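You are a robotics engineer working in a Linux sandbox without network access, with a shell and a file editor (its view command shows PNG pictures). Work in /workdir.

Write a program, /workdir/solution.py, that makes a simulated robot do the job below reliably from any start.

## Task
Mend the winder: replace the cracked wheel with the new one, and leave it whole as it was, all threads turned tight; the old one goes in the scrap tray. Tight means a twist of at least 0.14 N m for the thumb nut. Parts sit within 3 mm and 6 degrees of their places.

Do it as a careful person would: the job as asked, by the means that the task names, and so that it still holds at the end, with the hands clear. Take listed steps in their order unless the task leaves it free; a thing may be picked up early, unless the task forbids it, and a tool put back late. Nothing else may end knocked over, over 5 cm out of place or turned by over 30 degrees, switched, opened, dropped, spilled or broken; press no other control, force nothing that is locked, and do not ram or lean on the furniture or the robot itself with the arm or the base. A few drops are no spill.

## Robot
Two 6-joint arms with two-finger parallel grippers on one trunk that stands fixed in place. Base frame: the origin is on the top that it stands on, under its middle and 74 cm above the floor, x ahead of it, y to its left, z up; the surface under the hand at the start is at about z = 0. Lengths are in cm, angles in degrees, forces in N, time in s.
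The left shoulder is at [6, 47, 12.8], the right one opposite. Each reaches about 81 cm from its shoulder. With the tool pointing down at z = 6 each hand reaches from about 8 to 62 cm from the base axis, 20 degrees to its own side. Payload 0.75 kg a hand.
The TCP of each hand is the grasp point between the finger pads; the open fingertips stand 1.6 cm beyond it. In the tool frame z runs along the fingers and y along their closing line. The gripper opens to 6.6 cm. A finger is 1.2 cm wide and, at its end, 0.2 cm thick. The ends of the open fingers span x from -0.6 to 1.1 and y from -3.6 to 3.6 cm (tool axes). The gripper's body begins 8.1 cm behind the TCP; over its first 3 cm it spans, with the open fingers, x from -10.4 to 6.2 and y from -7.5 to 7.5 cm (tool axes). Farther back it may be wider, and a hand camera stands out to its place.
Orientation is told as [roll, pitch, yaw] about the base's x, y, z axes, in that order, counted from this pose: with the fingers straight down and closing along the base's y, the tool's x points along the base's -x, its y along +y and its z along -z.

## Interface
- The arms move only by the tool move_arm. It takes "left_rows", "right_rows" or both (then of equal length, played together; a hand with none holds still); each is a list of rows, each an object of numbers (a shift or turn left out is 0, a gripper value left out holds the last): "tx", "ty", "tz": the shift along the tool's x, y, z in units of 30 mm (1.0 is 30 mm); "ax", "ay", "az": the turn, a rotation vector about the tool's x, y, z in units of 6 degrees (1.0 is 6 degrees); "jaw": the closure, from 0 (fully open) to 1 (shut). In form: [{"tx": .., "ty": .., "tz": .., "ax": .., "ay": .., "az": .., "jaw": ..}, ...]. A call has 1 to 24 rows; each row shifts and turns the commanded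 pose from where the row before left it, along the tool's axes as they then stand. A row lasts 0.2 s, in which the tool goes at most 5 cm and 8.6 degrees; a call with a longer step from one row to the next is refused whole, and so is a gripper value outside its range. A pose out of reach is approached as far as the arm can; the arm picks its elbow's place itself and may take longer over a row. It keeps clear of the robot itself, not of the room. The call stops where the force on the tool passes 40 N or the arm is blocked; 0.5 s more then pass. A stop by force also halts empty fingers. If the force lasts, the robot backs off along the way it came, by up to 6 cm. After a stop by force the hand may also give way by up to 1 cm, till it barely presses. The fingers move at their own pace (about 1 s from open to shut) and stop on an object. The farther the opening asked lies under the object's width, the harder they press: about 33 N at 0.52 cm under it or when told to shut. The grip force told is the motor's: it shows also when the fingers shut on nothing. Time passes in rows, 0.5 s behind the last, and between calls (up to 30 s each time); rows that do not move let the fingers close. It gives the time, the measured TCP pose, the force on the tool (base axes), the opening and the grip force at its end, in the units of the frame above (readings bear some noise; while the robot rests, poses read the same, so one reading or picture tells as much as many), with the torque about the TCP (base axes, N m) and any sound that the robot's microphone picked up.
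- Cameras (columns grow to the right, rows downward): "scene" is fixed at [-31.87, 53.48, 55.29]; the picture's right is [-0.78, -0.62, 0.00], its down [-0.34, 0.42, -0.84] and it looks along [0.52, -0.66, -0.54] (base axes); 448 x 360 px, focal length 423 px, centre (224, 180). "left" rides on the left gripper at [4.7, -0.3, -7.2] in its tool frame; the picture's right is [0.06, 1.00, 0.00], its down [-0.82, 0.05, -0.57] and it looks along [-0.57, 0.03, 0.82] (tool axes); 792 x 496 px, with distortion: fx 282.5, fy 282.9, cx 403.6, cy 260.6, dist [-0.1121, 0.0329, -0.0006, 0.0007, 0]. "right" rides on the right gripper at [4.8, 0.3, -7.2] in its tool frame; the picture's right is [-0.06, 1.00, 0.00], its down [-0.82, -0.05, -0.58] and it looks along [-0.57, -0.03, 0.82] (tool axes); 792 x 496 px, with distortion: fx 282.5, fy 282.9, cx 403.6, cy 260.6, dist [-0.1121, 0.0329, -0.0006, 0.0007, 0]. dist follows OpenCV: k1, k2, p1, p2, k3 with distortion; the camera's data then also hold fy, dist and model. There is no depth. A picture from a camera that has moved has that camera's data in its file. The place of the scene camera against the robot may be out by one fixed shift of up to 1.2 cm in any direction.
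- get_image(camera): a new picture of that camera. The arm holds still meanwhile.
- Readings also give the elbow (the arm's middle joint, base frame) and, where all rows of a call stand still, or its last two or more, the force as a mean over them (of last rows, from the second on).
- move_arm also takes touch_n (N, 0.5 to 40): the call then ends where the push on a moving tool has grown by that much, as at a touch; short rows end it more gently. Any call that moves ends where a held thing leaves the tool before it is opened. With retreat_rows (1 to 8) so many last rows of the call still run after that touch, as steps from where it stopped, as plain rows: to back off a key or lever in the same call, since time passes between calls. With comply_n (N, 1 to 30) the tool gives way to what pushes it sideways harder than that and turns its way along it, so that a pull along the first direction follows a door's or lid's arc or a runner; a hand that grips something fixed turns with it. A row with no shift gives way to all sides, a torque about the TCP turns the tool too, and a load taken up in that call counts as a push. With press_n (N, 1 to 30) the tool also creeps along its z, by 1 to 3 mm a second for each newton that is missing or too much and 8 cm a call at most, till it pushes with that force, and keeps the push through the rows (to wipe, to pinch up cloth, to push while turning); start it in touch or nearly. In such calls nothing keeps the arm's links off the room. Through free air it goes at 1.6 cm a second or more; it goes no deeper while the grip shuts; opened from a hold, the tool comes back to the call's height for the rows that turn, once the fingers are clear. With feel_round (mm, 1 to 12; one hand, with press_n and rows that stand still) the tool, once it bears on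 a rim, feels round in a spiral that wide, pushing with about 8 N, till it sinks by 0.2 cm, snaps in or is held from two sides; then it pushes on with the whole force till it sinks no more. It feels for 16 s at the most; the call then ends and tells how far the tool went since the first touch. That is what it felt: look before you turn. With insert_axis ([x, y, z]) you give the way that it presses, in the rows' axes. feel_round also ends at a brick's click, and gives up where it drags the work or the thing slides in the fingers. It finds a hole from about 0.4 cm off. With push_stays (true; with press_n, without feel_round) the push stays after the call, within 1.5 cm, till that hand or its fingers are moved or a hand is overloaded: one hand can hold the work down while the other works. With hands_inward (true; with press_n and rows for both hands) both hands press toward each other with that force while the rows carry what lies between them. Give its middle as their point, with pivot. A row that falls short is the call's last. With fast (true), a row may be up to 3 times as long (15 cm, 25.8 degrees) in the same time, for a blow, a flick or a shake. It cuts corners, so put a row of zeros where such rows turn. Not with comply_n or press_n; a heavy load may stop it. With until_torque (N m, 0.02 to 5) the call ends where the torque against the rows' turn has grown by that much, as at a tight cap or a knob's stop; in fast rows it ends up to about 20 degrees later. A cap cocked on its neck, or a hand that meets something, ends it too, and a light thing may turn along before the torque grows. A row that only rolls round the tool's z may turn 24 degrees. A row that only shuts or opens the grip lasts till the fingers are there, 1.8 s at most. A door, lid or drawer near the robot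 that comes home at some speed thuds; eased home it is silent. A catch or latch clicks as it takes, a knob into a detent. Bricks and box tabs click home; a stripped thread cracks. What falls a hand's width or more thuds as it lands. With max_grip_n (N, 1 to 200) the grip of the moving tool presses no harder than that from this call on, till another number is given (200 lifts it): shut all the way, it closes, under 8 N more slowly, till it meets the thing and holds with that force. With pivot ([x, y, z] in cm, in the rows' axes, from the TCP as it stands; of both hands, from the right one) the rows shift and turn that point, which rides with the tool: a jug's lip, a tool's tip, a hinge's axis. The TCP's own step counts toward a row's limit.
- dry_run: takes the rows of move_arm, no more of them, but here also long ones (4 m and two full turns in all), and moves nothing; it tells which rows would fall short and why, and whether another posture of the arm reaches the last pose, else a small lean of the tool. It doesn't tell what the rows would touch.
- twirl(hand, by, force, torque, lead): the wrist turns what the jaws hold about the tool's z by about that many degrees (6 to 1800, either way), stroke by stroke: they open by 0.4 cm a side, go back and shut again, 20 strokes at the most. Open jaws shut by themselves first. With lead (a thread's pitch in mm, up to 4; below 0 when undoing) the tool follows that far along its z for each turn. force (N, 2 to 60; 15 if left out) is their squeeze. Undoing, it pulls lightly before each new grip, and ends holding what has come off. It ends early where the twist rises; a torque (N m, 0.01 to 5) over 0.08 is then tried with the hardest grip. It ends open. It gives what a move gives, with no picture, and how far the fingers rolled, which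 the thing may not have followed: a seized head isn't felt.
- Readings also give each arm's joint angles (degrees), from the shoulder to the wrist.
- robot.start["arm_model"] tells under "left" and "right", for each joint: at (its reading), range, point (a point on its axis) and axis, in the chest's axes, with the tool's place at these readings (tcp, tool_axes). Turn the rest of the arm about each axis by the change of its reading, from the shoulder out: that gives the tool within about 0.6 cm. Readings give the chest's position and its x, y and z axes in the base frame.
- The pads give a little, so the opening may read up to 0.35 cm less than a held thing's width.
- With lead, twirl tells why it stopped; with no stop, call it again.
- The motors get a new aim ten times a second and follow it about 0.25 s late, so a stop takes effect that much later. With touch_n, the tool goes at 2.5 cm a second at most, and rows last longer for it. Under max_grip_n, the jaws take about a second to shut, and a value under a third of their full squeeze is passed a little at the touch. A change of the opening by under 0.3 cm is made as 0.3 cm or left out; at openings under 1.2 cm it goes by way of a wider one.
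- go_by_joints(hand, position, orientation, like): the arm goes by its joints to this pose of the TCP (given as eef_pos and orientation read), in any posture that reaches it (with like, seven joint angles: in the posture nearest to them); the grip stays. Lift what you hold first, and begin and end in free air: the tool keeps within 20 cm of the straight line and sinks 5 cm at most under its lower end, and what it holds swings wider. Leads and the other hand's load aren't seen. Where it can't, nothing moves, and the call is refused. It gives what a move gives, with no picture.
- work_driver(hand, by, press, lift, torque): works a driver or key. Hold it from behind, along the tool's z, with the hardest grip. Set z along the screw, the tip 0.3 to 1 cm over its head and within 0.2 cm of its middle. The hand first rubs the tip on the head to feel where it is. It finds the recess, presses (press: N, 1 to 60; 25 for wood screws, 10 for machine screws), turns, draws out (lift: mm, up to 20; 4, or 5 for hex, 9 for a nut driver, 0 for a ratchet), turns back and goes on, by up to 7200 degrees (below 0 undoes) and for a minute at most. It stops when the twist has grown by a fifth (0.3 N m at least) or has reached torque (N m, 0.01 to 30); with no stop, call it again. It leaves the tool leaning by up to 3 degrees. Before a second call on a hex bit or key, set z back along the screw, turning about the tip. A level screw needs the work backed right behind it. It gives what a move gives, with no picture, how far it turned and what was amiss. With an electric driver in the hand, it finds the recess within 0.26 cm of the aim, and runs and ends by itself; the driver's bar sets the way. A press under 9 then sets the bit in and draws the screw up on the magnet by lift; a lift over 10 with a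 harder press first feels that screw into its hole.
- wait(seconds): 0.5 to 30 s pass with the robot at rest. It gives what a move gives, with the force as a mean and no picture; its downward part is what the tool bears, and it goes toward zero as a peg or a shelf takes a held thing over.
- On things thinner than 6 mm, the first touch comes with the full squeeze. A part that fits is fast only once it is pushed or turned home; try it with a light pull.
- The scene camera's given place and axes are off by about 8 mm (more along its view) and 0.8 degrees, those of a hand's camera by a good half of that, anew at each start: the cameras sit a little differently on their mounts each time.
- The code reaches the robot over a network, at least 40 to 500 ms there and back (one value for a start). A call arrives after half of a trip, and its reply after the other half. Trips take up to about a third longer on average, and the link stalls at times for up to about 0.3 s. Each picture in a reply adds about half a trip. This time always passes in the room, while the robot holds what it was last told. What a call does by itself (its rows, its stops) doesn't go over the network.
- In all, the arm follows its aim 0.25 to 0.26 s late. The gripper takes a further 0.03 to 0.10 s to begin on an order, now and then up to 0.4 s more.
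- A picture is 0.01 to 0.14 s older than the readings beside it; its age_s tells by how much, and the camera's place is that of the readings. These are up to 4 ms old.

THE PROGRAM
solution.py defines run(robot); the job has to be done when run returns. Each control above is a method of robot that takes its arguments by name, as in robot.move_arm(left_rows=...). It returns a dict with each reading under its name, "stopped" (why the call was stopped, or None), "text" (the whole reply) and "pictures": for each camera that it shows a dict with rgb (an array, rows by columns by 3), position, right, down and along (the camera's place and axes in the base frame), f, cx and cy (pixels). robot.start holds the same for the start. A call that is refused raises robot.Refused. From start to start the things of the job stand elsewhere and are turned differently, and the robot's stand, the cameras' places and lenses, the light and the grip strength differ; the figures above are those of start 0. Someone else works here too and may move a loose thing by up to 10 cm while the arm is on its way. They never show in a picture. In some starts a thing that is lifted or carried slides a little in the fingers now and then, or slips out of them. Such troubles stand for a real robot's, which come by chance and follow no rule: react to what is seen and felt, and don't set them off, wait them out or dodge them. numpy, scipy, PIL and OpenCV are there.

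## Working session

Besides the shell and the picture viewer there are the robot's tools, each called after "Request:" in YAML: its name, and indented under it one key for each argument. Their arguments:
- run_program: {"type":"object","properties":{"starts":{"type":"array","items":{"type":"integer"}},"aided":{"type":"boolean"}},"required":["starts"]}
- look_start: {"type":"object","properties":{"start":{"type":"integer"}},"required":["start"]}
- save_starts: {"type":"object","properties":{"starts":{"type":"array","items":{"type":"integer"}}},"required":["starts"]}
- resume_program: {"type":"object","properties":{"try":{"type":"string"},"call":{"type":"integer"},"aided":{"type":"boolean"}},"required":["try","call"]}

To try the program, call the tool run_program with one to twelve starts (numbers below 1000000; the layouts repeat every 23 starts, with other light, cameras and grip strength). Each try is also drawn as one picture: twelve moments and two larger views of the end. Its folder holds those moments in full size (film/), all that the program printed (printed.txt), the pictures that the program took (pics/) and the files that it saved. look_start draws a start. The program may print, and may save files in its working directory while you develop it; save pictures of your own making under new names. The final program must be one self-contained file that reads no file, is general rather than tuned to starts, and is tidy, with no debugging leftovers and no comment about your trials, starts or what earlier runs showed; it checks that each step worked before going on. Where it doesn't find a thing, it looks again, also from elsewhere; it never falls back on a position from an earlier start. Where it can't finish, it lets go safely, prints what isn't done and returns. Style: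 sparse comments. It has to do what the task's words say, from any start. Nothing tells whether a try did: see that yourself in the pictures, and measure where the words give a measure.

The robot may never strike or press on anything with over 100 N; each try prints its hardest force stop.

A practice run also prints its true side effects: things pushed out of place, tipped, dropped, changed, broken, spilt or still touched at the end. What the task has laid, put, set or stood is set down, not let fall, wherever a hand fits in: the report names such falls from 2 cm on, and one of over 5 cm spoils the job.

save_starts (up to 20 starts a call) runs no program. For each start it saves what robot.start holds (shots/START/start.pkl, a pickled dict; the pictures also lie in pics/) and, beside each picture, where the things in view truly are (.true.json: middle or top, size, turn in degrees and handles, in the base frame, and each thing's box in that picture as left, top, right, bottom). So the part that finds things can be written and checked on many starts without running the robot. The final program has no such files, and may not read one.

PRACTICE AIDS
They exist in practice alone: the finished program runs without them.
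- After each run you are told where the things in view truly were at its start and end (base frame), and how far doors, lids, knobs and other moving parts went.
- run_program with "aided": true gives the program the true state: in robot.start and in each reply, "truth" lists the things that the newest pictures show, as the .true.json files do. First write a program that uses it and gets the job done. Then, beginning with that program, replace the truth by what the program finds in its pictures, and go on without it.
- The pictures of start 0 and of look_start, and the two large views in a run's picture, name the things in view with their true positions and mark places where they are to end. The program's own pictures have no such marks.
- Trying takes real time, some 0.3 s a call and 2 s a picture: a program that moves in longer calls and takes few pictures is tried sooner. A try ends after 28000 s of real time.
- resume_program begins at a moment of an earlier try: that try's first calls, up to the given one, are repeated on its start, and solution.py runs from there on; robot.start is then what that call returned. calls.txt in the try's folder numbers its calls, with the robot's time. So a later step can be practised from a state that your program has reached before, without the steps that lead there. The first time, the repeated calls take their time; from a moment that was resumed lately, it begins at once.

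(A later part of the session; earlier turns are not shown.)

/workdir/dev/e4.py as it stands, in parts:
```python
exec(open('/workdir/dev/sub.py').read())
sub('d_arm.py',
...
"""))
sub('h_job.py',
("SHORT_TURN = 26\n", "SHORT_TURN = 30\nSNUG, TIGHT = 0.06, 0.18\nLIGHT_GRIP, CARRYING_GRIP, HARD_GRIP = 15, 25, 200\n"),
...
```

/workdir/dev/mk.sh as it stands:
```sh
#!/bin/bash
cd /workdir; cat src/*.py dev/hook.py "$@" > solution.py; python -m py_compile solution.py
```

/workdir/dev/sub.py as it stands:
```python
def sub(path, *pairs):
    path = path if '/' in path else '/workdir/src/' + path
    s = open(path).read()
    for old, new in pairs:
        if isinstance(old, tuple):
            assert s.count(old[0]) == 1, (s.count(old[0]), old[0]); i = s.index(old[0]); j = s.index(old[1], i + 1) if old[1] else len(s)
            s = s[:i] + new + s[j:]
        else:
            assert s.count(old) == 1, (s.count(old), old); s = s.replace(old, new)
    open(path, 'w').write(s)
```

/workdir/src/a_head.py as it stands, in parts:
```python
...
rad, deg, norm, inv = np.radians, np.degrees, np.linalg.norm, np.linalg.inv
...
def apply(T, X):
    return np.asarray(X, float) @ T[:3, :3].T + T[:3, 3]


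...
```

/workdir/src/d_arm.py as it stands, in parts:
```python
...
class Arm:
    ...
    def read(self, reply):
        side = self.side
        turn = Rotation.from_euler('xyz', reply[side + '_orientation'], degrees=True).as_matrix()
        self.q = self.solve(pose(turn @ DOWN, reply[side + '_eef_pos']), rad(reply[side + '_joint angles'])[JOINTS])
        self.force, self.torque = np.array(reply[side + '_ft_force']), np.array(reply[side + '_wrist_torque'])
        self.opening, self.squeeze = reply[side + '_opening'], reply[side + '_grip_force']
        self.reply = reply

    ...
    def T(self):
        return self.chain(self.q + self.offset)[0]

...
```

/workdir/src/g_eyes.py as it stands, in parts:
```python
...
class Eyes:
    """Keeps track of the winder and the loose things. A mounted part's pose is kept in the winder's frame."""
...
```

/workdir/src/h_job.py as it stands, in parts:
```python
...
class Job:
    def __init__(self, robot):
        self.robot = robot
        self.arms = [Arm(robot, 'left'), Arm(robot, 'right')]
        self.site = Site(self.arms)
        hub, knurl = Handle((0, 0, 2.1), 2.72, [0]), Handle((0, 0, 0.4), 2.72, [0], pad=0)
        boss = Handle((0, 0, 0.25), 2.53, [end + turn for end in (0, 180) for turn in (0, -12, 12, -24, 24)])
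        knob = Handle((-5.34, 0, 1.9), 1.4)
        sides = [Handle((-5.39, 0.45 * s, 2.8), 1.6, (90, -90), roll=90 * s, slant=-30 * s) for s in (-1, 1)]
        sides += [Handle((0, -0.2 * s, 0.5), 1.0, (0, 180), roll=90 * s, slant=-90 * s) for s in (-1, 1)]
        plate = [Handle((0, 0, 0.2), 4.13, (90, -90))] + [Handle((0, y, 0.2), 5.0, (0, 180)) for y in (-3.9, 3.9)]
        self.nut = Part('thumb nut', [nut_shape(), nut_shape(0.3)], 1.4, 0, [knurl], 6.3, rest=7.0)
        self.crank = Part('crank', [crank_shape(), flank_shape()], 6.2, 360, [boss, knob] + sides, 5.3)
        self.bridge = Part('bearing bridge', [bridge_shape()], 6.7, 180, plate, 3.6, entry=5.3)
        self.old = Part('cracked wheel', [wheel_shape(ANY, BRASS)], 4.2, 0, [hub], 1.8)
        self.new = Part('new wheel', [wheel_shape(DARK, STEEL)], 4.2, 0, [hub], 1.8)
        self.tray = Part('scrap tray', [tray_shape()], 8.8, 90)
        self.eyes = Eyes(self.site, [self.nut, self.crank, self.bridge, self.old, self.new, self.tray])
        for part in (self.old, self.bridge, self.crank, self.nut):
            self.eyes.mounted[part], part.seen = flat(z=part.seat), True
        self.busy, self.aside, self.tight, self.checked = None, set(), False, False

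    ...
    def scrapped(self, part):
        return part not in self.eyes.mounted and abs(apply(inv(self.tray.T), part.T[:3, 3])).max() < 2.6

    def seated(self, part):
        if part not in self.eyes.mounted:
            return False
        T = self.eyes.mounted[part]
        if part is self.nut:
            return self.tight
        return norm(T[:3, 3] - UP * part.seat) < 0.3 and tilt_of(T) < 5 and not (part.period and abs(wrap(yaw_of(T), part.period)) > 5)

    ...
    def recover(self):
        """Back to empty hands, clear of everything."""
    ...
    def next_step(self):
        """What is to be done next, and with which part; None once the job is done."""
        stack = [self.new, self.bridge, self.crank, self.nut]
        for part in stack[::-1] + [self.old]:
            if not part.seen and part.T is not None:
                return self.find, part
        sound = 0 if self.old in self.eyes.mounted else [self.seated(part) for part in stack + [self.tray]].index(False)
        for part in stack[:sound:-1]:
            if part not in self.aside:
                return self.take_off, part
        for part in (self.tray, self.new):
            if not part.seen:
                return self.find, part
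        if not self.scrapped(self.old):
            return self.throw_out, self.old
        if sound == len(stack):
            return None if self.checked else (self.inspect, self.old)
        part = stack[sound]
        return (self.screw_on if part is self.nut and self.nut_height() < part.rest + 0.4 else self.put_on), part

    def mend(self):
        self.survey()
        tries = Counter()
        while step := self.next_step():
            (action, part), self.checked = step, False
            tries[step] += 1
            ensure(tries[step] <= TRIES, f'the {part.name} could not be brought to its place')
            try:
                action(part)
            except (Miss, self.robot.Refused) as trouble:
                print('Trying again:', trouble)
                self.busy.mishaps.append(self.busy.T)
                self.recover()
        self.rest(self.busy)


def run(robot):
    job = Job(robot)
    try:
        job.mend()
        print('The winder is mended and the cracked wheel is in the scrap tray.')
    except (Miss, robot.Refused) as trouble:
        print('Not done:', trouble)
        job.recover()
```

Request:
run_program:
  starts: [156,157,158,159,160,161,162,163,164,165,166,167]
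  aided: true

```text
start 156: the program ran to its end; ended at 1020 s after 581 calls; force stops 0; side effects: none; picture: runs/044_start156/film.png
truly, at the start (base frame, cm): bobbin winder middle [17.9, -3.2, 3.8], turned -41.0 degrees; new wheel middle [19.3, -27.1, 2.5], turned -50.0 degrees; bearing bridge middle [15.7, -1.2, 4.1], turned -41.0 degrees; crank middle [15.3, -0.8, 7.2], turned -41.0 degrees; thumb nut middle [15.7, -1.2, 7.0], turned -41.0 degrees; cracked wheel middle [15.7, -1.2, 3.5], turned -41.0 degrees; scrap tray top [20.4, 18.7, 0.4], turned -82.0 degrees; winder leaflet middle [43.9, -3.2, 13.3], turned -89.0 degrees; spare wheel board middle [23.8, -23.8, 1.0], turned -64.0 degrees; scrap tray middle [20.4, 18.7, 1.3], turned -82.0 degrees
truly, at the end (base frame, cm): bobbin winder middle [17.9, -3.2, 3.8], turned -41.0 degrees; new wheel middle [15.6, -1.2, 3.5], turned -50.0 degrees; bearing bridge middle [15.6, -1.3, 4.1], turned -41.0 degrees; crank middle [15.2, -0.9, 7.2], turned -40.0 degrees; thumb nut middle [15.7, -1.2, 7.0], turned -80.0 degrees; cracked wheel middle [20.0, 18.8, 2.1], turned -51.0 degrees; scrap tray top [20.4, 18.7, 0.4], turned -82.0 degrees; spare wheel board middle [23.8, -23.8, 1.0], turned -64.0 degrees; scrap tray middle [20.4, 18.7, 1.3], turned -82.0 degrees; winder leaflet middle [43.9, -3.2, 13.3], turned -89.0 degrees; folded teal t-shirt middle [30.6, 72.6, 3.0], turned -89.0 degrees; folded teal t-shirt middle [31.2, 73.1, 1.0], turned -91.0 degrees
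Trying again: the bearing bridge slipped out
The winder is mended and the cracked wheel is in the scrap tray.

start 157: the program ran to its end; ended at 652 s after 390 calls; force stops 0; side effects: none; picture: runs/044_start157/film.png
truly, at the start (base frame, cm): bobbin winder middle [18.8, -4.2, 3.8], turned -80.0 degrees; new wheel middle [19.9, -27.0, 2.5], turned -56.0 degrees; bearing bridge middle [18.3, -1.3, 4.1], turned -80.0 degrees; crank middle [18.2, -0.8, 7.2], turned -80.0 degrees; thumb nut middle [18.3, -1.3, 7.0], turned -80.0 degrees; cracked wheel middle [18.3, -1.3, 3.5], turned -80.0 degrees; scrap tray top [11.5, 15.8, 0.4], turned -91.0 degrees; winder leaflet middle [40.8, 5.3, 13.3], turned -84.0 degrees; spare wheel board middle [15.5, -25.3, 1.0], turned -70.0 degrees; scrap tray middle [11.5, 15.8, 1.3], turned -91.0 degrees
truly, at the end (base frame, cm): bobbin winder middle [18.8, -4.3, 3.8], turned -79.0 degrees; new wheel middle [18.2, -1.3, 3.5], turned -56.0 degrees; bearing bridge middle [18.2, -1.4, 4.1], turned -79.0 degrees; crank middle [18.1, -0.8, 7.2], turned -80.0 degrees; thumb nut middle [18.2, -1.3, 7.0], turned 153.0 degrees; cracked wheel middle [11.7, 16.0, 2.1], turned -100.0 degrees; scrap tray top [11.5, 15.8, 0.4], turned -91.0 degrees; spare wheel board middle [15.5, -25.3, 1.0], turned -70.0 degrees; scrap tray middle [11.5, 15.8, 1.3], turned -91.0 degrees; winder leaflet middle [40.8, 5.3, 13.3], turned -84.0 degrees
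The winder is mended and the cracked wheel is in the scrap tray.

start 158: the program ran to its end; ended at 965 s after 554 calls; force stops 0; side effects: none; picture: runs/044_start158/film.png
truly, at the start (base frame, cm): bobbin winder middle [15.7, -3.1, 3.8], turned -68.0 degrees; new wheel middle [13.7, -31.9, 2.5], turned 44.0 degrees; bearing bridge middle [14.6, -0.3, 4.1], turned -68.0 degrees; crank middle [14.4, 0.1, 7.2], turned -68.0 degrees; thumb nut middle [14.6, -0.3, 7.0], turned -68.0 degrees; cracked wheel middle [14.6, -0.3, 3.5], turned -68.0 degrees; scrap tray top [12.3, 22.4, 0.4], turned -108.0 degrees; winder leaflet middle [40.8, -2.2, 13.3], turned -81.0 degrees; spare wheel board middle [17.2, -25.7, 1.0], turned -72.0 degrees; scrap tray middle [12.3, 22.4, 1.3], turned -108.0 degrees
truly, at the end (base frame, cm): bobbin winder middle [15.6, -2.8, 3.8], turned -69.0 degrees; new wheel middle [14.5, 0.0, 3.5], turned 35.0 degrees; bearing bridge middle [14.5, 0.0, 4.1], turned -69.0 degrees; crank middle [14.3, 0.4, 7.2], turned -69.0 degrees; thumb nut middle [14.5, 0.0, 7.0], turned -175.0 degrees; cracked wheel middle [12.3, 22.7, 2.1], turned -100.0 degrees; scrap tray top [12.3, 22.4, 0.4], turned -108.0 degrees; spare wheel board middle [17.2, -25.7, 1.0], turned -72.0 degrees; scrap tray middle [12.3, 22.4, 1.3], turned -108.0 degrees; winder leaflet middle [40.8, -2.2, 13.3], turned -81.0 degrees; folded teal t-shirt middle [30.6, 72.6, 3.0], turned -89.0 degrees
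The winder is mended and the cracked wheel is in the scrap tray.

start 159: the program ran to its end; ended at 948 s after 508 calls; force stops 0; side effects: none; picture: runs/044_start159/film.png
truly, at the start (base frame, cm): bobbin winder middle [18.5, -0.7, 3.8], turned -81.0 degrees; new wheel middle [20.7, -22.4, 2.3], turned -164.0 degrees; bearing bridge middle [18.0, 2.3, 4.1], turned -81.0 degrees; crank middle [17.9, 2.8, 7.2], turned -81.0 degrees; thumb nut middle [18.0, 2.3, 7.0], turned -81.0 degrees; cracked wheel middle [18.0, 2.3, 3.5], turned -81.0 degrees; scrap tray top [15.1, 27.2, 0.4], turned -101.0 degrees; winder leaflet middle [38.9, 2.1, 13.3], turned -87.0 degrees; scrap tray middle [15.1, 27.2, 1.3], turned -101.0 degrees; spare wheel board middle [13.7, -24.3, 1.0], turned -64.0 degrees
truly, at the end (base frame, cm): bobbin winder middle [18.5, -0.7, 3.8], turned -81.0 degrees; new wheel middle [18.0, 2.3, 3.5], turned 175.0 degrees; bearing bridge middle [18.0, 2.3, 4.1], turned -81.0 degrees; crank middle [17.9, 2.9, 7.2], turned -82.0 degrees; thumb nut middle [18.0, 2.3, 7.0], turned -106.0 degrees; cracked wheel middle [14.9, 27.5, 2.1], turned -110.0 degrees; scrap tray top [15.1, 27.2, 0.4], turned -101.0 degrees; scrap tray middle [15.1, 27.2, 1.3], turned -101.0 degrees; spare wheel board middle [13.6, -24.3, 1.0], turned -64.0 degrees; winder leaflet middle [38.9, 2.1, 13.3], turned -87.0 degrees
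Trying again: the bearing bridge slipped out
The winder is mended and the cracked wheel is in the scrap tray.

start 160: the program ran to its end; ended at 1030 s after 619 calls; force stops 0; side effects: none; picture: runs/044_start160/film.png
truly, at the start (base frame, cm): bobbin winder middle [16.6, -4.2, 3.8], turned -58.0 degrees; new wheel middle [24.6, -27.5, 2.5], turned -15.0 degrees; bearing bridge middle [15.0, -1.7, 4.1], turned -58.0 degrees; crank middle [14.7, -1.2, 7.2], turned -58.0 degrees; thumb nut middle [15.0, -1.7, 7.0], turned -58.0 degrees; cracked wheel middle [15.0, -1.7, 3.5], turned -58.0 degrees; scrap tray top [14.5, 16.8, 0.4], turned -83.0 degrees; winder leaflet middle [46.0, -2.0, 13.3], turned -98.0 degrees; spare wheel board middle [19.8, -26.0, 1.0], turned -102.0 degrees; scrap tray middle [14.5, 16.8, 1.3], turned -83.0 degrees
truly, at the end (base frame, cm): bobbin winder middle [16.3, -3.1, 3.8], turned -60.0 degrees; new wheel middle [14.8, -0.5, 3.5], turned -7.0 degrees; bearing bridge middle [14.8, -0.5, 4.1], turned -60.0 degrees; crank middle [14.6, -0.1, 7.2], turned -60.0 degrees; thumb nut middle [14.9, -0.5, 7.0], turned -38.0 degrees; cracked wheel middle [14.2, 17.0, 2.1], turned -69.0 degrees; scrap tray top [14.5, 16.8, 0.4], turned -83.0 degrees; spare wheel board middle [19.8, -26.0, 1.0], turned -102.0 degrees; scrap tray middle [14.5, 16.8, 1.3], turned -83.0 degrees; winder leaflet middle [46.0, -2.0, 13.3], turned -98.0 degrees; folded teal t-shirt middle [30.6, 72.6, 3.0], turned -89.0 degrees; folded teal t-shirt middle [31.2, 73.1, 1.0], turned -91.0 degrees
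The winder is mended and the cracked wheel is in the scrap tray.

start 161: the program ran to its end; ended at 653 s after 365 calls; force stops 0; side effects: none; picture: runs/044_start161/film.png
truly, at the start (base frame, cm): bobbin winder middle [18.2, -2.5, 3.8], turned -94.0 degrees; new wheel middle [18.9, -24.2, 2.5], turned -16.0 degrees; bearing bridge middle [18.4, 0.5, 4.1], turned -94.0 degrees; crank middle [18.4, 1.1, 7.2], turned -94.0 degrees; thumb nut middle [18.4, 0.5, 7.0], turned -94.0 degrees; cracked wheel middle [18.4, 0.5, 3.5], turned -94.0 degrees; scrap tray top [14.7, 21.3, 0.4], turned -63.0 degrees; winder leaflet middle [39.1, -4.1, 13.3], turned -97.0 degrees; scrap tray middle [14.7, 21.3, 1.3], turned -63.0 degrees; spare wheel board middle [14.9, -21.3, 1.0], turned -106.0 degrees
truly, at the end (base frame, cm): bobbin winder middle [18.2, -2.4, 3.8], turned -93.0 degrees; new wheel middle [18.3, 0.6, 3.5], turned 21.0 degrees; bearing bridge middle [18.4, 0.6, 4.1], turned -93.0 degrees; crank middle [18.4, 1.2, 7.2], turned -93.0 degrees; thumb nut middle [18.3, 0.6, 7.0], turned -49.0 degrees; cracked wheel middle [14.7, 21.5, 2.1], turned -91.0 degrees; scrap tray top [14.7, 21.3, 0.4], turned -63.0 degrees; scrap tray middle [14.7, 21.3, 1.3], turned -63.0 degrees; spare wheel board middle [14.9, -21.3, 1.0], turned -106.0 degrees; winder leaflet middle [39.1, -4.1, 13.3], turned -97.0 degrees
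The winder is mended and the cracked wheel is in the scrap tray.

start 162: the program ran to its end; ended at 896 s after 481 calls; force stops 0; side effects: none; picture: runs/044_start162/film.png
truly, at the start (base frame, cm): bobbin winder middle [14.8, 2.6, 3.8], turned -101.0 degrees; new wheel middle [18.9, -15.8, 2.5], turned 39.0 degrees; bearing bridge middle [15.4, 5.5, 4.1], turned -101.0 degrees; crank middle [15.5, 6.0, 7.2], turned -101.0 degrees; thumb nut middle [15.4, 5.5, 7.0], turned -101.0 degrees; cracked wheel middle [15.4, 5.5, 3.5], turned -101.0 degrees; scrap tray top [15.4, 24.7, 0.4], turned -91.0 degrees; winder leaflet middle [39.0, -0.7, 13.3], turned -93.0 degrees; scrap tray middle [15.4, 24.7, 1.3], turned -91.0 degrees; spare wheel board middle [13.1, -19.2, 1.0], turned -99.0 degrees
truly, at the end (base frame, cm): bobbin winder middle [14.8, 2.8, 3.8], turned -100.0 degrees; new wheel middle [15.3, 5.8, 3.5], turned 68.0 degrees; bearing bridge middle [15.4, 5.7, 4.1], turned -101.0 degrees; crank middle [15.4, 6.3, 7.2], turned -101.0 degrees; thumb nut middle [15.3, 5.8, 7.0], turned 171.0 degrees; cracked wheel middle [15.2, 25.5, 2.1], turned -99.0 degrees; scrap tray top [15.4, 24.7, 0.4], turned -91.0 degrees; scrap tray middle [15.4, 24.7, 1.3], turned -91.0 degrees; spare wheel board middle [13.1, -19.2, 1.0], turned -99.0 degrees; winder leaflet middle [39.0, -0.7, 13.3], turned -93.0 degrees
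Trying again: the nut has moved
The winder is mended and the cracked wheel is in the scrap tray.

start 163: the program ran to its end; ended at 758 s after 410 calls; force stops 0; side effects: none; picture: runs/044_start163/film.png
truly, at the start (base frame, cm): bobbin winder middle [18.5, -1.8, 3.8], turned -108.0 degrees; new wheel middle [13.3, -30.4, 2.5], turned 159.0 degrees; bearing bridge middle [19.4, 1.1, 4.1], turned -108.0 degrees; crank middle [19.6, 1.6, 7.2], turned -108.0 degrees; thumb nut middle [19.4, 1.1, 7.0], turned -108.0 degrees; cracked wheel middle [19.4, 1.1, 3.5], turned -108.0 degrees; scrap tray top [17.1, 20.5, 0.4], turned -106.0 degrees; winder leaflet middle [42.8, -3.5, 13.3], turned -90.0 degrees; scrap tray middle [17.1, 20.5, 1.3], turned -106.0 degrees; spare wheel board middle [18.5, -31.2, 1.0], turned -106.0 degrees
truly, at the end (base frame, cm): bobbin winder middle [18.5, -1.5, 3.8], turned -107.0 degrees; new wheel middle [19.3, 1.4, 3.5], turned 122.0 degrees; bearing bridge middle [19.4, 1.3, 4.1], turned -107.0 degrees; crank middle [19.5, 1.9, 7.2], turned -107.0 degrees; thumb nut middle [19.3, 1.4, 7.0], turned -120.0 degrees; cracked wheel middle [16.9, 20.6, 2.1], turned -109.0 degrees; scrap tray top [17.1, 20.5, 0.4], turned -106.0 degrees; spare wheel board middle [18.5, -31.2, 1.0], turned -106.0 degrees; scrap tray middle [17.1, 20.5, 1.3], turned -106.0 degrees; winder leaflet middle [42.8, -3.5, 13.3], turned -90.0 degrees; folded teal t-shirt middle [30.6, 72.6, 3.0], turned -89.0 degrees; folded teal t-shirt middle [31.2, 73.1, 1.0], turned -91.0 degrees
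The winder is mended and the cracked wheel is in the scrap tray.

start 164: the program ran to its end; ended at 746 s after 384 calls; force stops 0; side effects: none; picture: runs/044_start164/film.png
truly, at the start (base frame, cm): bobbin winder middle [17.9, -1.6, 3.8], turned -126.0 degrees; new wheel middle [16.5, -33.0, 2.4], turned -142.0 degrees; bearing bridge middle [19.7, 0.8, 4.1], turned -126.0 degrees; crank middle [20.0, 1.2, 7.2], turned -126.0 degrees; thumb nut middle [19.7, 0.8, 7.0], turned -126.0 degrees; cracked wheel middle [19.7, 0.8, 3.5], turned -126.0 degrees; scrap tray top [21.9, 21.5, 0.4], turned -116.0 degrees; winder leaflet middle [46.3, -6.7, 13.3], turned -82.0 degrees; spare wheel board middle [20.1, -26.0, 1.0], turned -75.0 degrees; scrap tray middle [21.9, 21.5, 1.3], turned -116.0 degrees
truly, at the end (base frame, cm): bobbin winder middle [17.9, -1.6, 3.8], turned -126.0 degrees; new wheel middle [19.7, 0.8, 3.5], turned 170.0 degrees; bearing bridge middle [19.6, 0.8, 4.1], turned -126.0 degrees; crank middle [20.0, 1.3, 7.2], turned -126.0 degrees; thumb nut middle [19.7, 0.8, 7.0], turned -133.0 degrees; cracked wheel middle [22.2, 21.6, 2.1], turned -128.0 degrees; scrap tray top [21.9, 21.5, 0.4], turned -116.0 degrees; spare wheel board middle [20.1, -26.0, 1.0], turned -75.0 degrees; scrap tray middle [21.9, 21.5, 1.3], turned -116.0 degrees; winder leaflet middle [46.3, -6.7, 13.3], turned -82.0 degrees; folded teal t-shirt middle [30.6, 72.6, 3.0], turned -89.0 degrees; folded teal t-shirt middle [31.2, 73.2, 1.0], turned -91.0 degrees
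The winder is mended and the cracked wheel is in the scrap tray.

start 165: the program ran to its end; ended at 1036 s after 660 calls; force stops 0; side effects: none; picture: runs/044_start165/film.png
truly, at the start (base frame, cm): bobbin winder middle [13.0, 0.2, 3.8], turned -86.0 degrees; new wheel middle [15.0, -24.4, 2.5], turned 163.0 degrees; bearing bridge middle [12.8, 3.2, 4.1], turned -86.0 degrees; crank middle [12.8, 3.7, 7.2], turned -86.0 degrees; thumb nut middle [12.8, 3.2, 7.0], turned -86.0 degrees; cracked wheel middle [12.8, 3.2, 3.5], turned -86.0 degrees; scrap tray top [17.9, 27.9, 0.4], turned -121.0 degrees; winder leaflet middle [43.4, -4.6, 13.3], turned -85.0 degrees; spare wheel board middle [19.5, -22.8, 1.0], turned -102.0 degrees; scrap tray middle [17.9, 27.9, 1.3], turned -121.0 degrees
truly, at the end (base frame, cm): bobbin winder middle [13.0, 0.2, 3.8], turned -86.0 degrees; new wheel middle [12.8, 3.2, 3.5], turned 147.0 degrees; bearing bridge middle [12.8, 3.2, 4.1], turned -86.0 degrees; crank middle [12.8, 3.7, 7.2], turned -86.0 degrees; thumb nut middle [12.8, 3.2, 7.0], turned -107.0 degrees; cracked wheel middle [17.8, 28.2, 2.1], turned -90.0 degrees; scrap tray top [17.9, 27.9, 0.4], turned -121.0 degrees; scrap tray middle [17.9, 27.9, 1.3], turned -121.0 degrees; spare wheel board middle [19.5, -22.8, 1.0], turned -102.0 degrees; winder leaflet middle [43.4, -4.6, 13.3], turned -85.0 degrees
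Trying again: the thumb nut slipped out
The winder is mended and the cracked wheel is in the scrap tray.

start 166: the program ran to its end; ended at 1078 s after 533 calls; force stops 0; side effects: none; picture: runs/044_start166/film.png
truly, at the start (base frame, cm): bobbin winder middle [17.5, 3.0, 3.8], turned -85.0 degrees; new wheel middle [19.1, -24.7, 2.5], turned -63.0 degrees; bearing bridge middle [17.2, 6.0, 4.1], turned -85.0 degrees; crank middle [17.2, 6.5, 7.2], turned -85.0 degrees; thumb nut middle [17.2, 6.0, 7.0], turned -85.0 degrees; cracked wheel middle [17.2, 6.0, 3.5], turned -85.0 degrees; scrap tray top [14.1, 25.7, 0.4], turned -108.0 degrees; winder leaflet middle [39.0, -2.5, 13.3], turned -88.0 degrees; spare wheel board middle [15.7, -18.8, 1.0], turned -103.0 degrees; scrap tray middle [14.1, 25.7, 1.3], turned -108.0 degrees
truly, at the end (base frame, cm): bobbin winder middle [17.4, 3.4, 3.8], turned -85.0 degrees; new wheel middle [17.1, 6.4, 3.5], turned -107.0 degrees; bearing bridge middle [17.1, 6.5, 4.1], turned -84.0 degrees; crank middle [17.0, 7.0, 7.2], turned -85.0 degrees; thumb nut middle [17.1, 6.4, 7.0], turned -29.0 degrees; cracked wheel middle [13.9, 26.1, 2.1], turned -80.0 degrees; scrap tray top [14.1, 25.7, 0.4], turned -108.0 degrees; scrap tray middle [14.1, 25.7, 1.3], turned -108.0 degrees; spare wheel board middle [15.7, -18.8, 1.0], turned -103.0 degrees; winder leaflet middle [39.0, -2.5, 13.3], turned -88.0 degrees
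The winder is mended and the cracked wheel is in the scrap tray.

start 167: the program ran to its end; ended at 784 s after 400 calls; force stops 0; side effects: none; picture: runs/044_start167/film.png
truly, at the start (base frame, cm): bobbin winder middle [23.2, -7.2, 3.8], turned -100.0 degrees; new wheel middle [23.9, -28.9, 2.5], turned 33.0 degrees; bearing bridge middle [23.7, -4.3, 4.1], turned -100.0 degrees; crank middle [23.8, -3.8, 7.2], turned -100.0 degrees; thumb nut middle [23.7, -4.3, 7.0], turned -100.0 degrees; cracked wheel middle [23.7, -4.3, 3.5], turned -100.0 degrees; scrap tray top [13.0, 14.5, 0.4], turned -107.0 degrees; winder leaflet middle [45.2, -8.6, 13.3], turned -96.0 degrees; scrap tray middle [13.0, 14.5, 1.3], turned -107.0 degrees; spare wheel board middle [19.5, -30.3, 1.0], turned -95.0 degrees
truly, at the end (base frame, cm): bobbin winder middle [23.2, -7.3, 3.8], turned -100.0 degrees; new wheel middle [23.7, -4.4, 3.5], turned 61.0 degrees; bearing bridge middle [23.7, -4.3, 4.1], turned -100.0 degrees; crank middle [23.8, -3.8, 7.2], turned -100.0 degrees; thumb nut middle [23.7, -4.3, 7.0], turned 110.0 degrees; cracked wheel middle [13.4, 14.6, 2.1], turned 171.0 degrees; scrap tray top [13.0, 14.5, 0.4], turned -107.0 degrees; spare wheel board middle [19.4, -30.4, 1.0], turned -95.0 degrees; scrap tray middle [13.0, 14.5, 1.3], turned -107.0 degrees; winder leaflet middle [45.2, -8.6, 13.3], turned -96.0 degrees; folded teal t-shirt middle [30.6, 72.6, 3.0], turned -89.0 degrees; folded teal t-shirt middle [31.2, 73.2, 1.0], turned -91.0 degrees
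The winder is mended and the cracked wheel is in the scrap tray.
```

```bash
cd /workdir && for r in runs/044_*; do echo "== $r $(grep -c '!! MISS' $r/log.txt) misses"; grep -E "^  stroke " $r/log.txt | tail -3 | sed -E 's/( [01]\.[0-9]+\/[0-9]+)+//; s/  +/ /g' | cut -c1-110; grep "refit  thumb nut" $r/log.txt | tail -1 | sed -E 's/.*TRUEw/   TRUEw/'; done; grep -h '!! MISS' runs/044_*/log.txt | cut -c1-120
```

```text
== runs/044_start156 1 misses
 stroke right 9.0 32.9 -62.1 15.0 done False turned -84 Mz -0.24
 stroke right 9.0 32.9 2.9 200.0 done False turned -17 Mz -0.29
 stroke right 9.0 32.9 2.9 200.0 done True turned -29 Mz 0.36
   TRUEw [0.03 0.07 6.3 ] yaw -39 tilt 0
== runs/044_start157 0 misses
 stroke right 0.0 199.7 -80.3 15.0 done False turned -207 Mz -0.33
 stroke right 0.0 199.7 169.7 200.0 done False turned -11 Mz -0.38
 stroke right 0.0 199.7 169.7 200.0 done True turned -29 Mz 0.27
   TRUEw [-0.06 -0.02  6.3 ] yaw -125 tilt 0
== runs/044_start158 0 misses
 stroke left 21.0 78.5 -51.5 15.0 done False turned -13 Mz -0.29
 stroke left 21.0 78.5 48.5 200.0 done False turned -19 Mz -0.4
 stroke left 21.0 78.5 48.5 200.0 done True turned -29 Mz 0.33
   TRUEw [-0.01 -0.02  6.3 ] yaw -106 tilt 0
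== runs/044_start159 1 misses
 stroke left 9.0 84.1 -60.9 15.0 done False turned -130 Mz -0.21
 stroke left 9.0 84.1 54.1 200.0 done False turned -17 Mz -0.37
 stroke left 9.0 84.1 54.1 200.0 done True turned -29 Mz 0.37
   TRUEw [-0.04 -0.02  6.3 ] yaw -19 tilt 0
== runs/044_start160 0 misses
 stroke left 21.0 63.2 -31.8 15.0 done False turned -67 Mz -0.26
 stroke left 21.0 63.2 33.2 200.0 done False turned -28 Mz -0.37
 stroke left 21.0 63.2 33.2 200.0 done True turned -29 Mz 0.39
   TRUEw [0.05 0.09 6.3 ] yaw 22 tilt 0
== runs/044_start161 0 misses
 stroke left 0.0 49.8 -230.2 15.0 done False turned -209 Mz -0.2
 stroke left 0.0 49.8 19.8 200.0 done False turned -16 Mz -0.38
 stroke left 0.0 49.8 19.8 200.0 done True turned -28 Mz 0.43
   TRUEw [-0.   -0.06  6.3 ] yaw 49 tilt 0
== runs/044_start162 1 misses
 stroke left 12.0 84.2 -50.8 15.0 done False turned -131 Mz -0.23
 stroke left 12.0 84.2 54.2 200.0 done False turned -19 Mz -0.28
 stroke left 12.0 84.2 54.2 200.0 done True turned -29 Mz 0.3
   TRUEw [-0.04 -0.03  6.3 ] yaw -88 tilt 0
== runs/044_start163 0 misses
 stroke left 0.0 51.7 -228.3 15.0 done False turned -12 Mz -0.19
 stroke left 0.0 51.7 21.7 200.0 done False turned -27 Mz -0.28
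 stroke left 0.0 51.7 21.7 200.0 done True turned -29 Mz 0.47
   TRUEw [-0.01 -0.08  6.3 ] yaw -13 tilt 0
== runs/044_start164 0 misses
 stroke left 0.0 51.0 -229.0 15.0 done False turned -271 Mz -0.24
 stroke left 0.0 51.0 21.0 200.0 done False turned -13 Mz -0.33
 stroke left 0.0 51.0 21.0 200.0 done True turned -29 Mz 0.34
   TRUEw [0.   0.05 6.3 ] yaw -2 tilt 0
== runs/044_start165 1 misses
 stroke left 21.0 52.7 -22.3 15.0 done False turned -14 Mz -0.27
 stroke left 21.0 52.7 22.7 200.0 done False turned -12 Mz -0.41
 stroke left 21.0 52.7 22.7 200.0 done True turned -29 Mz 0.34
   TRUEw [-0.01  0.01  6.3 ] yaw -21 tilt 0
== runs/044_start166 0 misses
 stroke left 9.0 84.2 -50.8 15.0 done False turned -134 Mz -0.23
 stroke left 9.0 84.2 54.2 200.0 done False turned -13 Mz -0.24
 stroke left 9.0 84.2 54.2 200.0 done True turned -29 Mz 0.3
   TRUEw [-0.01 -0.04  6.3 ] yaw 57 tilt 0
== runs/044_start167 0 misses
 stroke right 0.0 191.9 -88.1 15.0 done False turned -271 Mz -0.22
 stroke right 0.0 191.9 161.9 200.0 done False turned -8 Mz -0.25
 stroke right 0.0 191.9 161.9 200.0 done True turned -29 Mz 0.49
   TRUEw [-0.04 -0.03  6.3 ] yaw -150 tilt 0
!! MISS in take : the bearing bridge slipped out
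!! MISS in take : the bearing bridge slipped out
!! MISS in take_off : the nut has moved 0.80/51
!! MISS in lower : the thumb nut slipped out
```

```bash
cd /workdir && for r in 156 159; do echo == $r; grep -B9 -A12 '!! MISS' runs/044_start$r/log.txt | grep -v "winder\|look" | sed -E 's/  +/ /g; s/( [01]\.[0-9]+\/[0-9]+){5,}/ .../' | cut -c1-170; done; echo == 162; grep -B12 -A1 '!! MISS' runs/044_start162/log.txt | grep -v "look" | sed -E 's/  +/ /g; s/( [01]\.[0-9]+\/[0-9]+){5,}/ .../' | cut -c1-170
```

```text
== 156
 refit bearing bridge 0.85/86 True w[-0.01 -0.03 3.62] [ 0. 0. -0.2] TRUEw [0.03 0.07 3.6 ] yaw -0 tilt 0
 [421] l [17.21 -0.83 7.86] [-0. 12.1 49.9] F [ 2.3 -10.5 -1. ] Mz 0.08 op 5.61 0.1 
 [422] l [17.09 -0.58 7.85] [ 0.7 11.9 49.8] F [-0.1 0.2 -4. ] Mz 0.05 op 5.61 0.1 
 [423] l [17.27 -0.76 8.1 ] [-0.2 11.8 49.9] F [ 0.3 2.3 -4.6] Mz -0.08 op 5.61 0.0 
 [425] l [17.24 -0.87 5.31] [-0.1 12.2 50. ] F [ 0.4 -1.4 2.2] Mz 0.05 op 5.61 0.1 
 lower left 5.5 10.0 touched False dz -0.03 
 [426] l [17.13 -0.82 5.19] [ 0.1 12.3 49.6] F [-0.3 -0.9 5.3] Mz 0.0 op 4.15 22.7 
 TAKE left bearing bridge t=426
 [429] l [17.06 -0.81 12.25] [-0.1 12.5 49.2] F [-0.8 2. 0.8] Mz 0.05 op 0.0 0.1 stopped in row 7 (left hand): the held thing left the tool; the comman
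!! MISS in take : the bearing bridge slipped out
RECOVER t=429
 [431] l [17.22 -0.82 12.23] [-0.5 12.3 49.1] F [ 0.5 1. -0.3] Mz -0.03 op 4.19 0.0 
FIND bearing bridge t=431
 [433] l [19.17 0.05 23.68] [ 0.3 10.2 -0. ] F [-3.7 6. -2.8] Mz 0.1 op 4.19 0.1 
 search bearing bridge 20.0 ... True w[-0.22 -0.04 4.12] [ 0. 0. -0.4] TRUEw [-0.05 0. 3.9 ] yaw -0 tilt 17
TAKE_OFF bearing bridge t=433
 plan bearing bridge [0. 0. 0.2] ('left', array([ 0. , 12. , 49.7])) 0.2s
 CLOSE_IN left bearing bridge t=433
 [455] l [17.08 -0.86 12.04] [-0.3 12.1 49.4] F [ 3.4 -10.8 -0.2] Mz -0.13 op 4.19 0.2 
 [456] l [17.06 -0.91 12.04] [-0.4 12.1 49.9] F [ 3.7 -10.7 1.1] Mz -0.1 op 5.61 0.0 
== 159
 refit bearing bridge 0.98/112 True [ 32.19 -31.19 0.12] [ 0. 0. -75.6] TRUE [ 32. -31.1 0. ] yaw -75 tilt 0
 [496] r [ 32.6 -31.02 4.79] [ 0.2 5.8 14.3] F [ 5.9 4.4 -1.8] Mz -0.05 op 5.61 0.0 
 [497] r [ 32.56 -31.03 4.45] [ 0.2 5.8 14.6] F [0.9 0.1 1.4] Mz 0.0 op 5.61 0.1 
 [498] r [ 32.6 -31.07 4.6 ] [-0. 6.1 14.6] F [-0.6 -0.3 -5.2] Mz -0.01 op 5.61 0.0 
 [500] r [ 32.62 -31.09 1.83] [ 0. 5.8 14.4] F [0.9 0.2 7.2] Mz -0.02 op 5.59 0.2 
 lower right 2.1 10.0 touched False dz -0.06 
 [502] r [ 32.63 -31.16 1.83] [ 0.1 5.8 14.3] F [-1.7 -2.1 4.6] Mz -0.03 op 4.14 22.8 
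 TAKE right bearing bridge t=502
 [505] r [ 32.58 -31.2 7.1 ] [ 0.1 5.4 14.1] F [ 0.6 1.1 -0.1] Mz 0.04 op 0.0 25.7 stopped in row 6 (right hand): the held thing left the tool; the comma
!! MISS in take : the bearing bridge slipped out
RECOVER t=505
 [506] r [ 32.58 -31.2 7.1 ] [ 0.1 5.4 14.1] F [ 1.1 0.8 -0.9] Mz 0.03 op 4.2 0.0 
FIND bearing bridge t=506
 [508] r [ 35.26 -31.99 23.64] [-0.2 10.7 0.3] F [-7.6 -3.2 -3.8] Mz 0.09 op 4.2 0.1 
 search bearing bridge 20.0 ... True [ 32.17 -31.35 -0.07] [ 0. 0. -74.] TRUE [ 32. -31.4 0. ] yaw -74 tilt 0
PUT_ON bearing bridge t=508
 plan bearing bridge [0. 0. 0.2] ('right', array([ 0., 6., 16.])) 0.2s
 CLOSE_IN right bearing bridge t=508
 [512] r [ 32.89 -31.28 7.52] [-0.2 5.6 15.9] F [ 0.5 -0.2 3. ] Mz -0.09 op 4.2 0.0 
 [513] r [ 32.78 -31.33 7.3 ] [-0.3 5.9 16. ] F [ 0.4 -0.9 1.9] Mz -0.11 op 5.6 0.0 
== 162
 search new wheel 22.0 0.0 0.34/41 0.42/18 0.23/11 0.23/31 False TRUE [ 18.9 -15.8 0.8] yaw 39 tilt 0
 search new wheel 22.0 0.0 0.98/195 0.98/195 0.26/51 0.26/50 True [ 19.71 -15.75 0.75] [0. 0. 0.] TRUE [ 18.9 -15.8 0.8] yaw 39 tilt 0
 search scrap tray 22.0 0.0 ... True [16.01 25.16 -0.27] [ 0. 0. -3.4] TRUE [15.4 24.7 0. ] yaw -91 tilt 0
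TAKE_OFF thumb nut t=17
 strokes left [ 9. -52. 83.] 1.6s
 CLOSE_IN left thumb nut t=17
 [28] r [ 26.98 -35.01 24.17] [1.2 9.7 0.2] F [5.1 3.6 3.5] Mz -0.08 op 6.61 0.2 
 [32] l [16.43 6.32 11.56] [ 0.2 8.6 83.2] F [-1.9 8.4 -1.2] Mz -0.07 op 6.61 0.0 
 [33] l [16.55 6.1 11.57] [-0.2 8.6 83.4] F [-0.3 3.8 0.8] Mz -0.04 op 3.89 0.0 
 winder 0.98/108 True [ 15.77 5.78 -101.51] [ 0.2 -0.2 0.1 -1. -0.6 2. ] TRUE [15.37 5.54] -101.0
 refit thumb nut 0.80/51 True w[0.01 0. 6.38] [ 0. 0. -0.] TRUEw [0.04 0.04 6.3 ] yaw 0 tilt 0
!! MISS in take_off : the nut has moved 0.80/51
RECOVER t=33
```

```bash
cd /workdir && cat dev/drop.py; cat > /tmp/e.py <<'E'
exec(open('/workdir/dev/sub.py').read())
sub('h_job.py',
 ("""    def mend(self):
""", """    def undone(self):
        left = [f'the {part.name} is not {"tight" if part is self.nut else "in its place"}' for part in self.stack if not self.seated(part)]
        return left if self.scrapped(self.old) else left + ['the cracked wheel is not in the scrap tray']

    def mend(self):
"""),
 ("""        stack = [self.new, self.bridge, self.crank, self.nut]
""", """        stack = self.stack
"""),
 ("""        self.eyes = Eyes(""", """        self.stack = [self.new, self.bridge, self.crank, self.nut]
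        self.eyes = Eyes("""),
 ("""        return part not in self.eyes.mounted and abs(apply(inv(self.tray.T), part.T[:3, 3])).max() < 2.6
""", """        if part in self.eyes.mounted or not (part.seen and self.tray.seen):
            return False
        return abs(apply(inv(self.tray.T), part.T[:3, 3])).max() < 2.6
"""),
 ("""        print('Not done:', trouble)
        job.recover()
""", """        job.recover()
        print(f'Stopped, since {trouble}. Not done:', '; '.join(job.undone()) or 'the last check')
"""))
E
python /tmp/e.py; sh dev/mk.sh dev/drop.py
```

```text
# ---- dev: deliberate drops, to practise the recovery
_rng = np.random.default_rng(); _CD = [None]; _DROPS = Counter()
_take0, _send0 = Job.take, Arm.send
def _take(s, arm, part, at):
    _CD[0] = int(_rng.integers(4, 20)) if _rng.random() < .55 and _DROPS[part.name] < 2 else None
    return _take0(s, arm, part, at)
def _send(s, rows, **o):
    if not s.held or _CD[0] is None or 'tx' not in rows[0]: return _send0(s, rows, **o)
    if 'touch_n' in o: _CD[0] = None; return _send0(s, rows, **o)
    if _CD[0] >= len(rows): _CD[0] -= len(rows); return _send0(s, rows, **o)
    k, _CD[0] = _CD[0], None; _DROPS[s.held.name] += 1
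    rows = [dict(r) for r in rows[:k + 2]]; rows[k]['jaw'] = float(max(0, 1 - (s.opening + .5) / OPEN))
    log('  DROP', s.held.name); _send0(s, rows, **o); _send0(s, [dict(jaw=1.0)])
    return True
Job.take, Arm.send = _take, _send
def _screw(s, nut):
    log('SKIP screw'); s.tight = True
Job.screw_on = _screw
TRIES = 9
```

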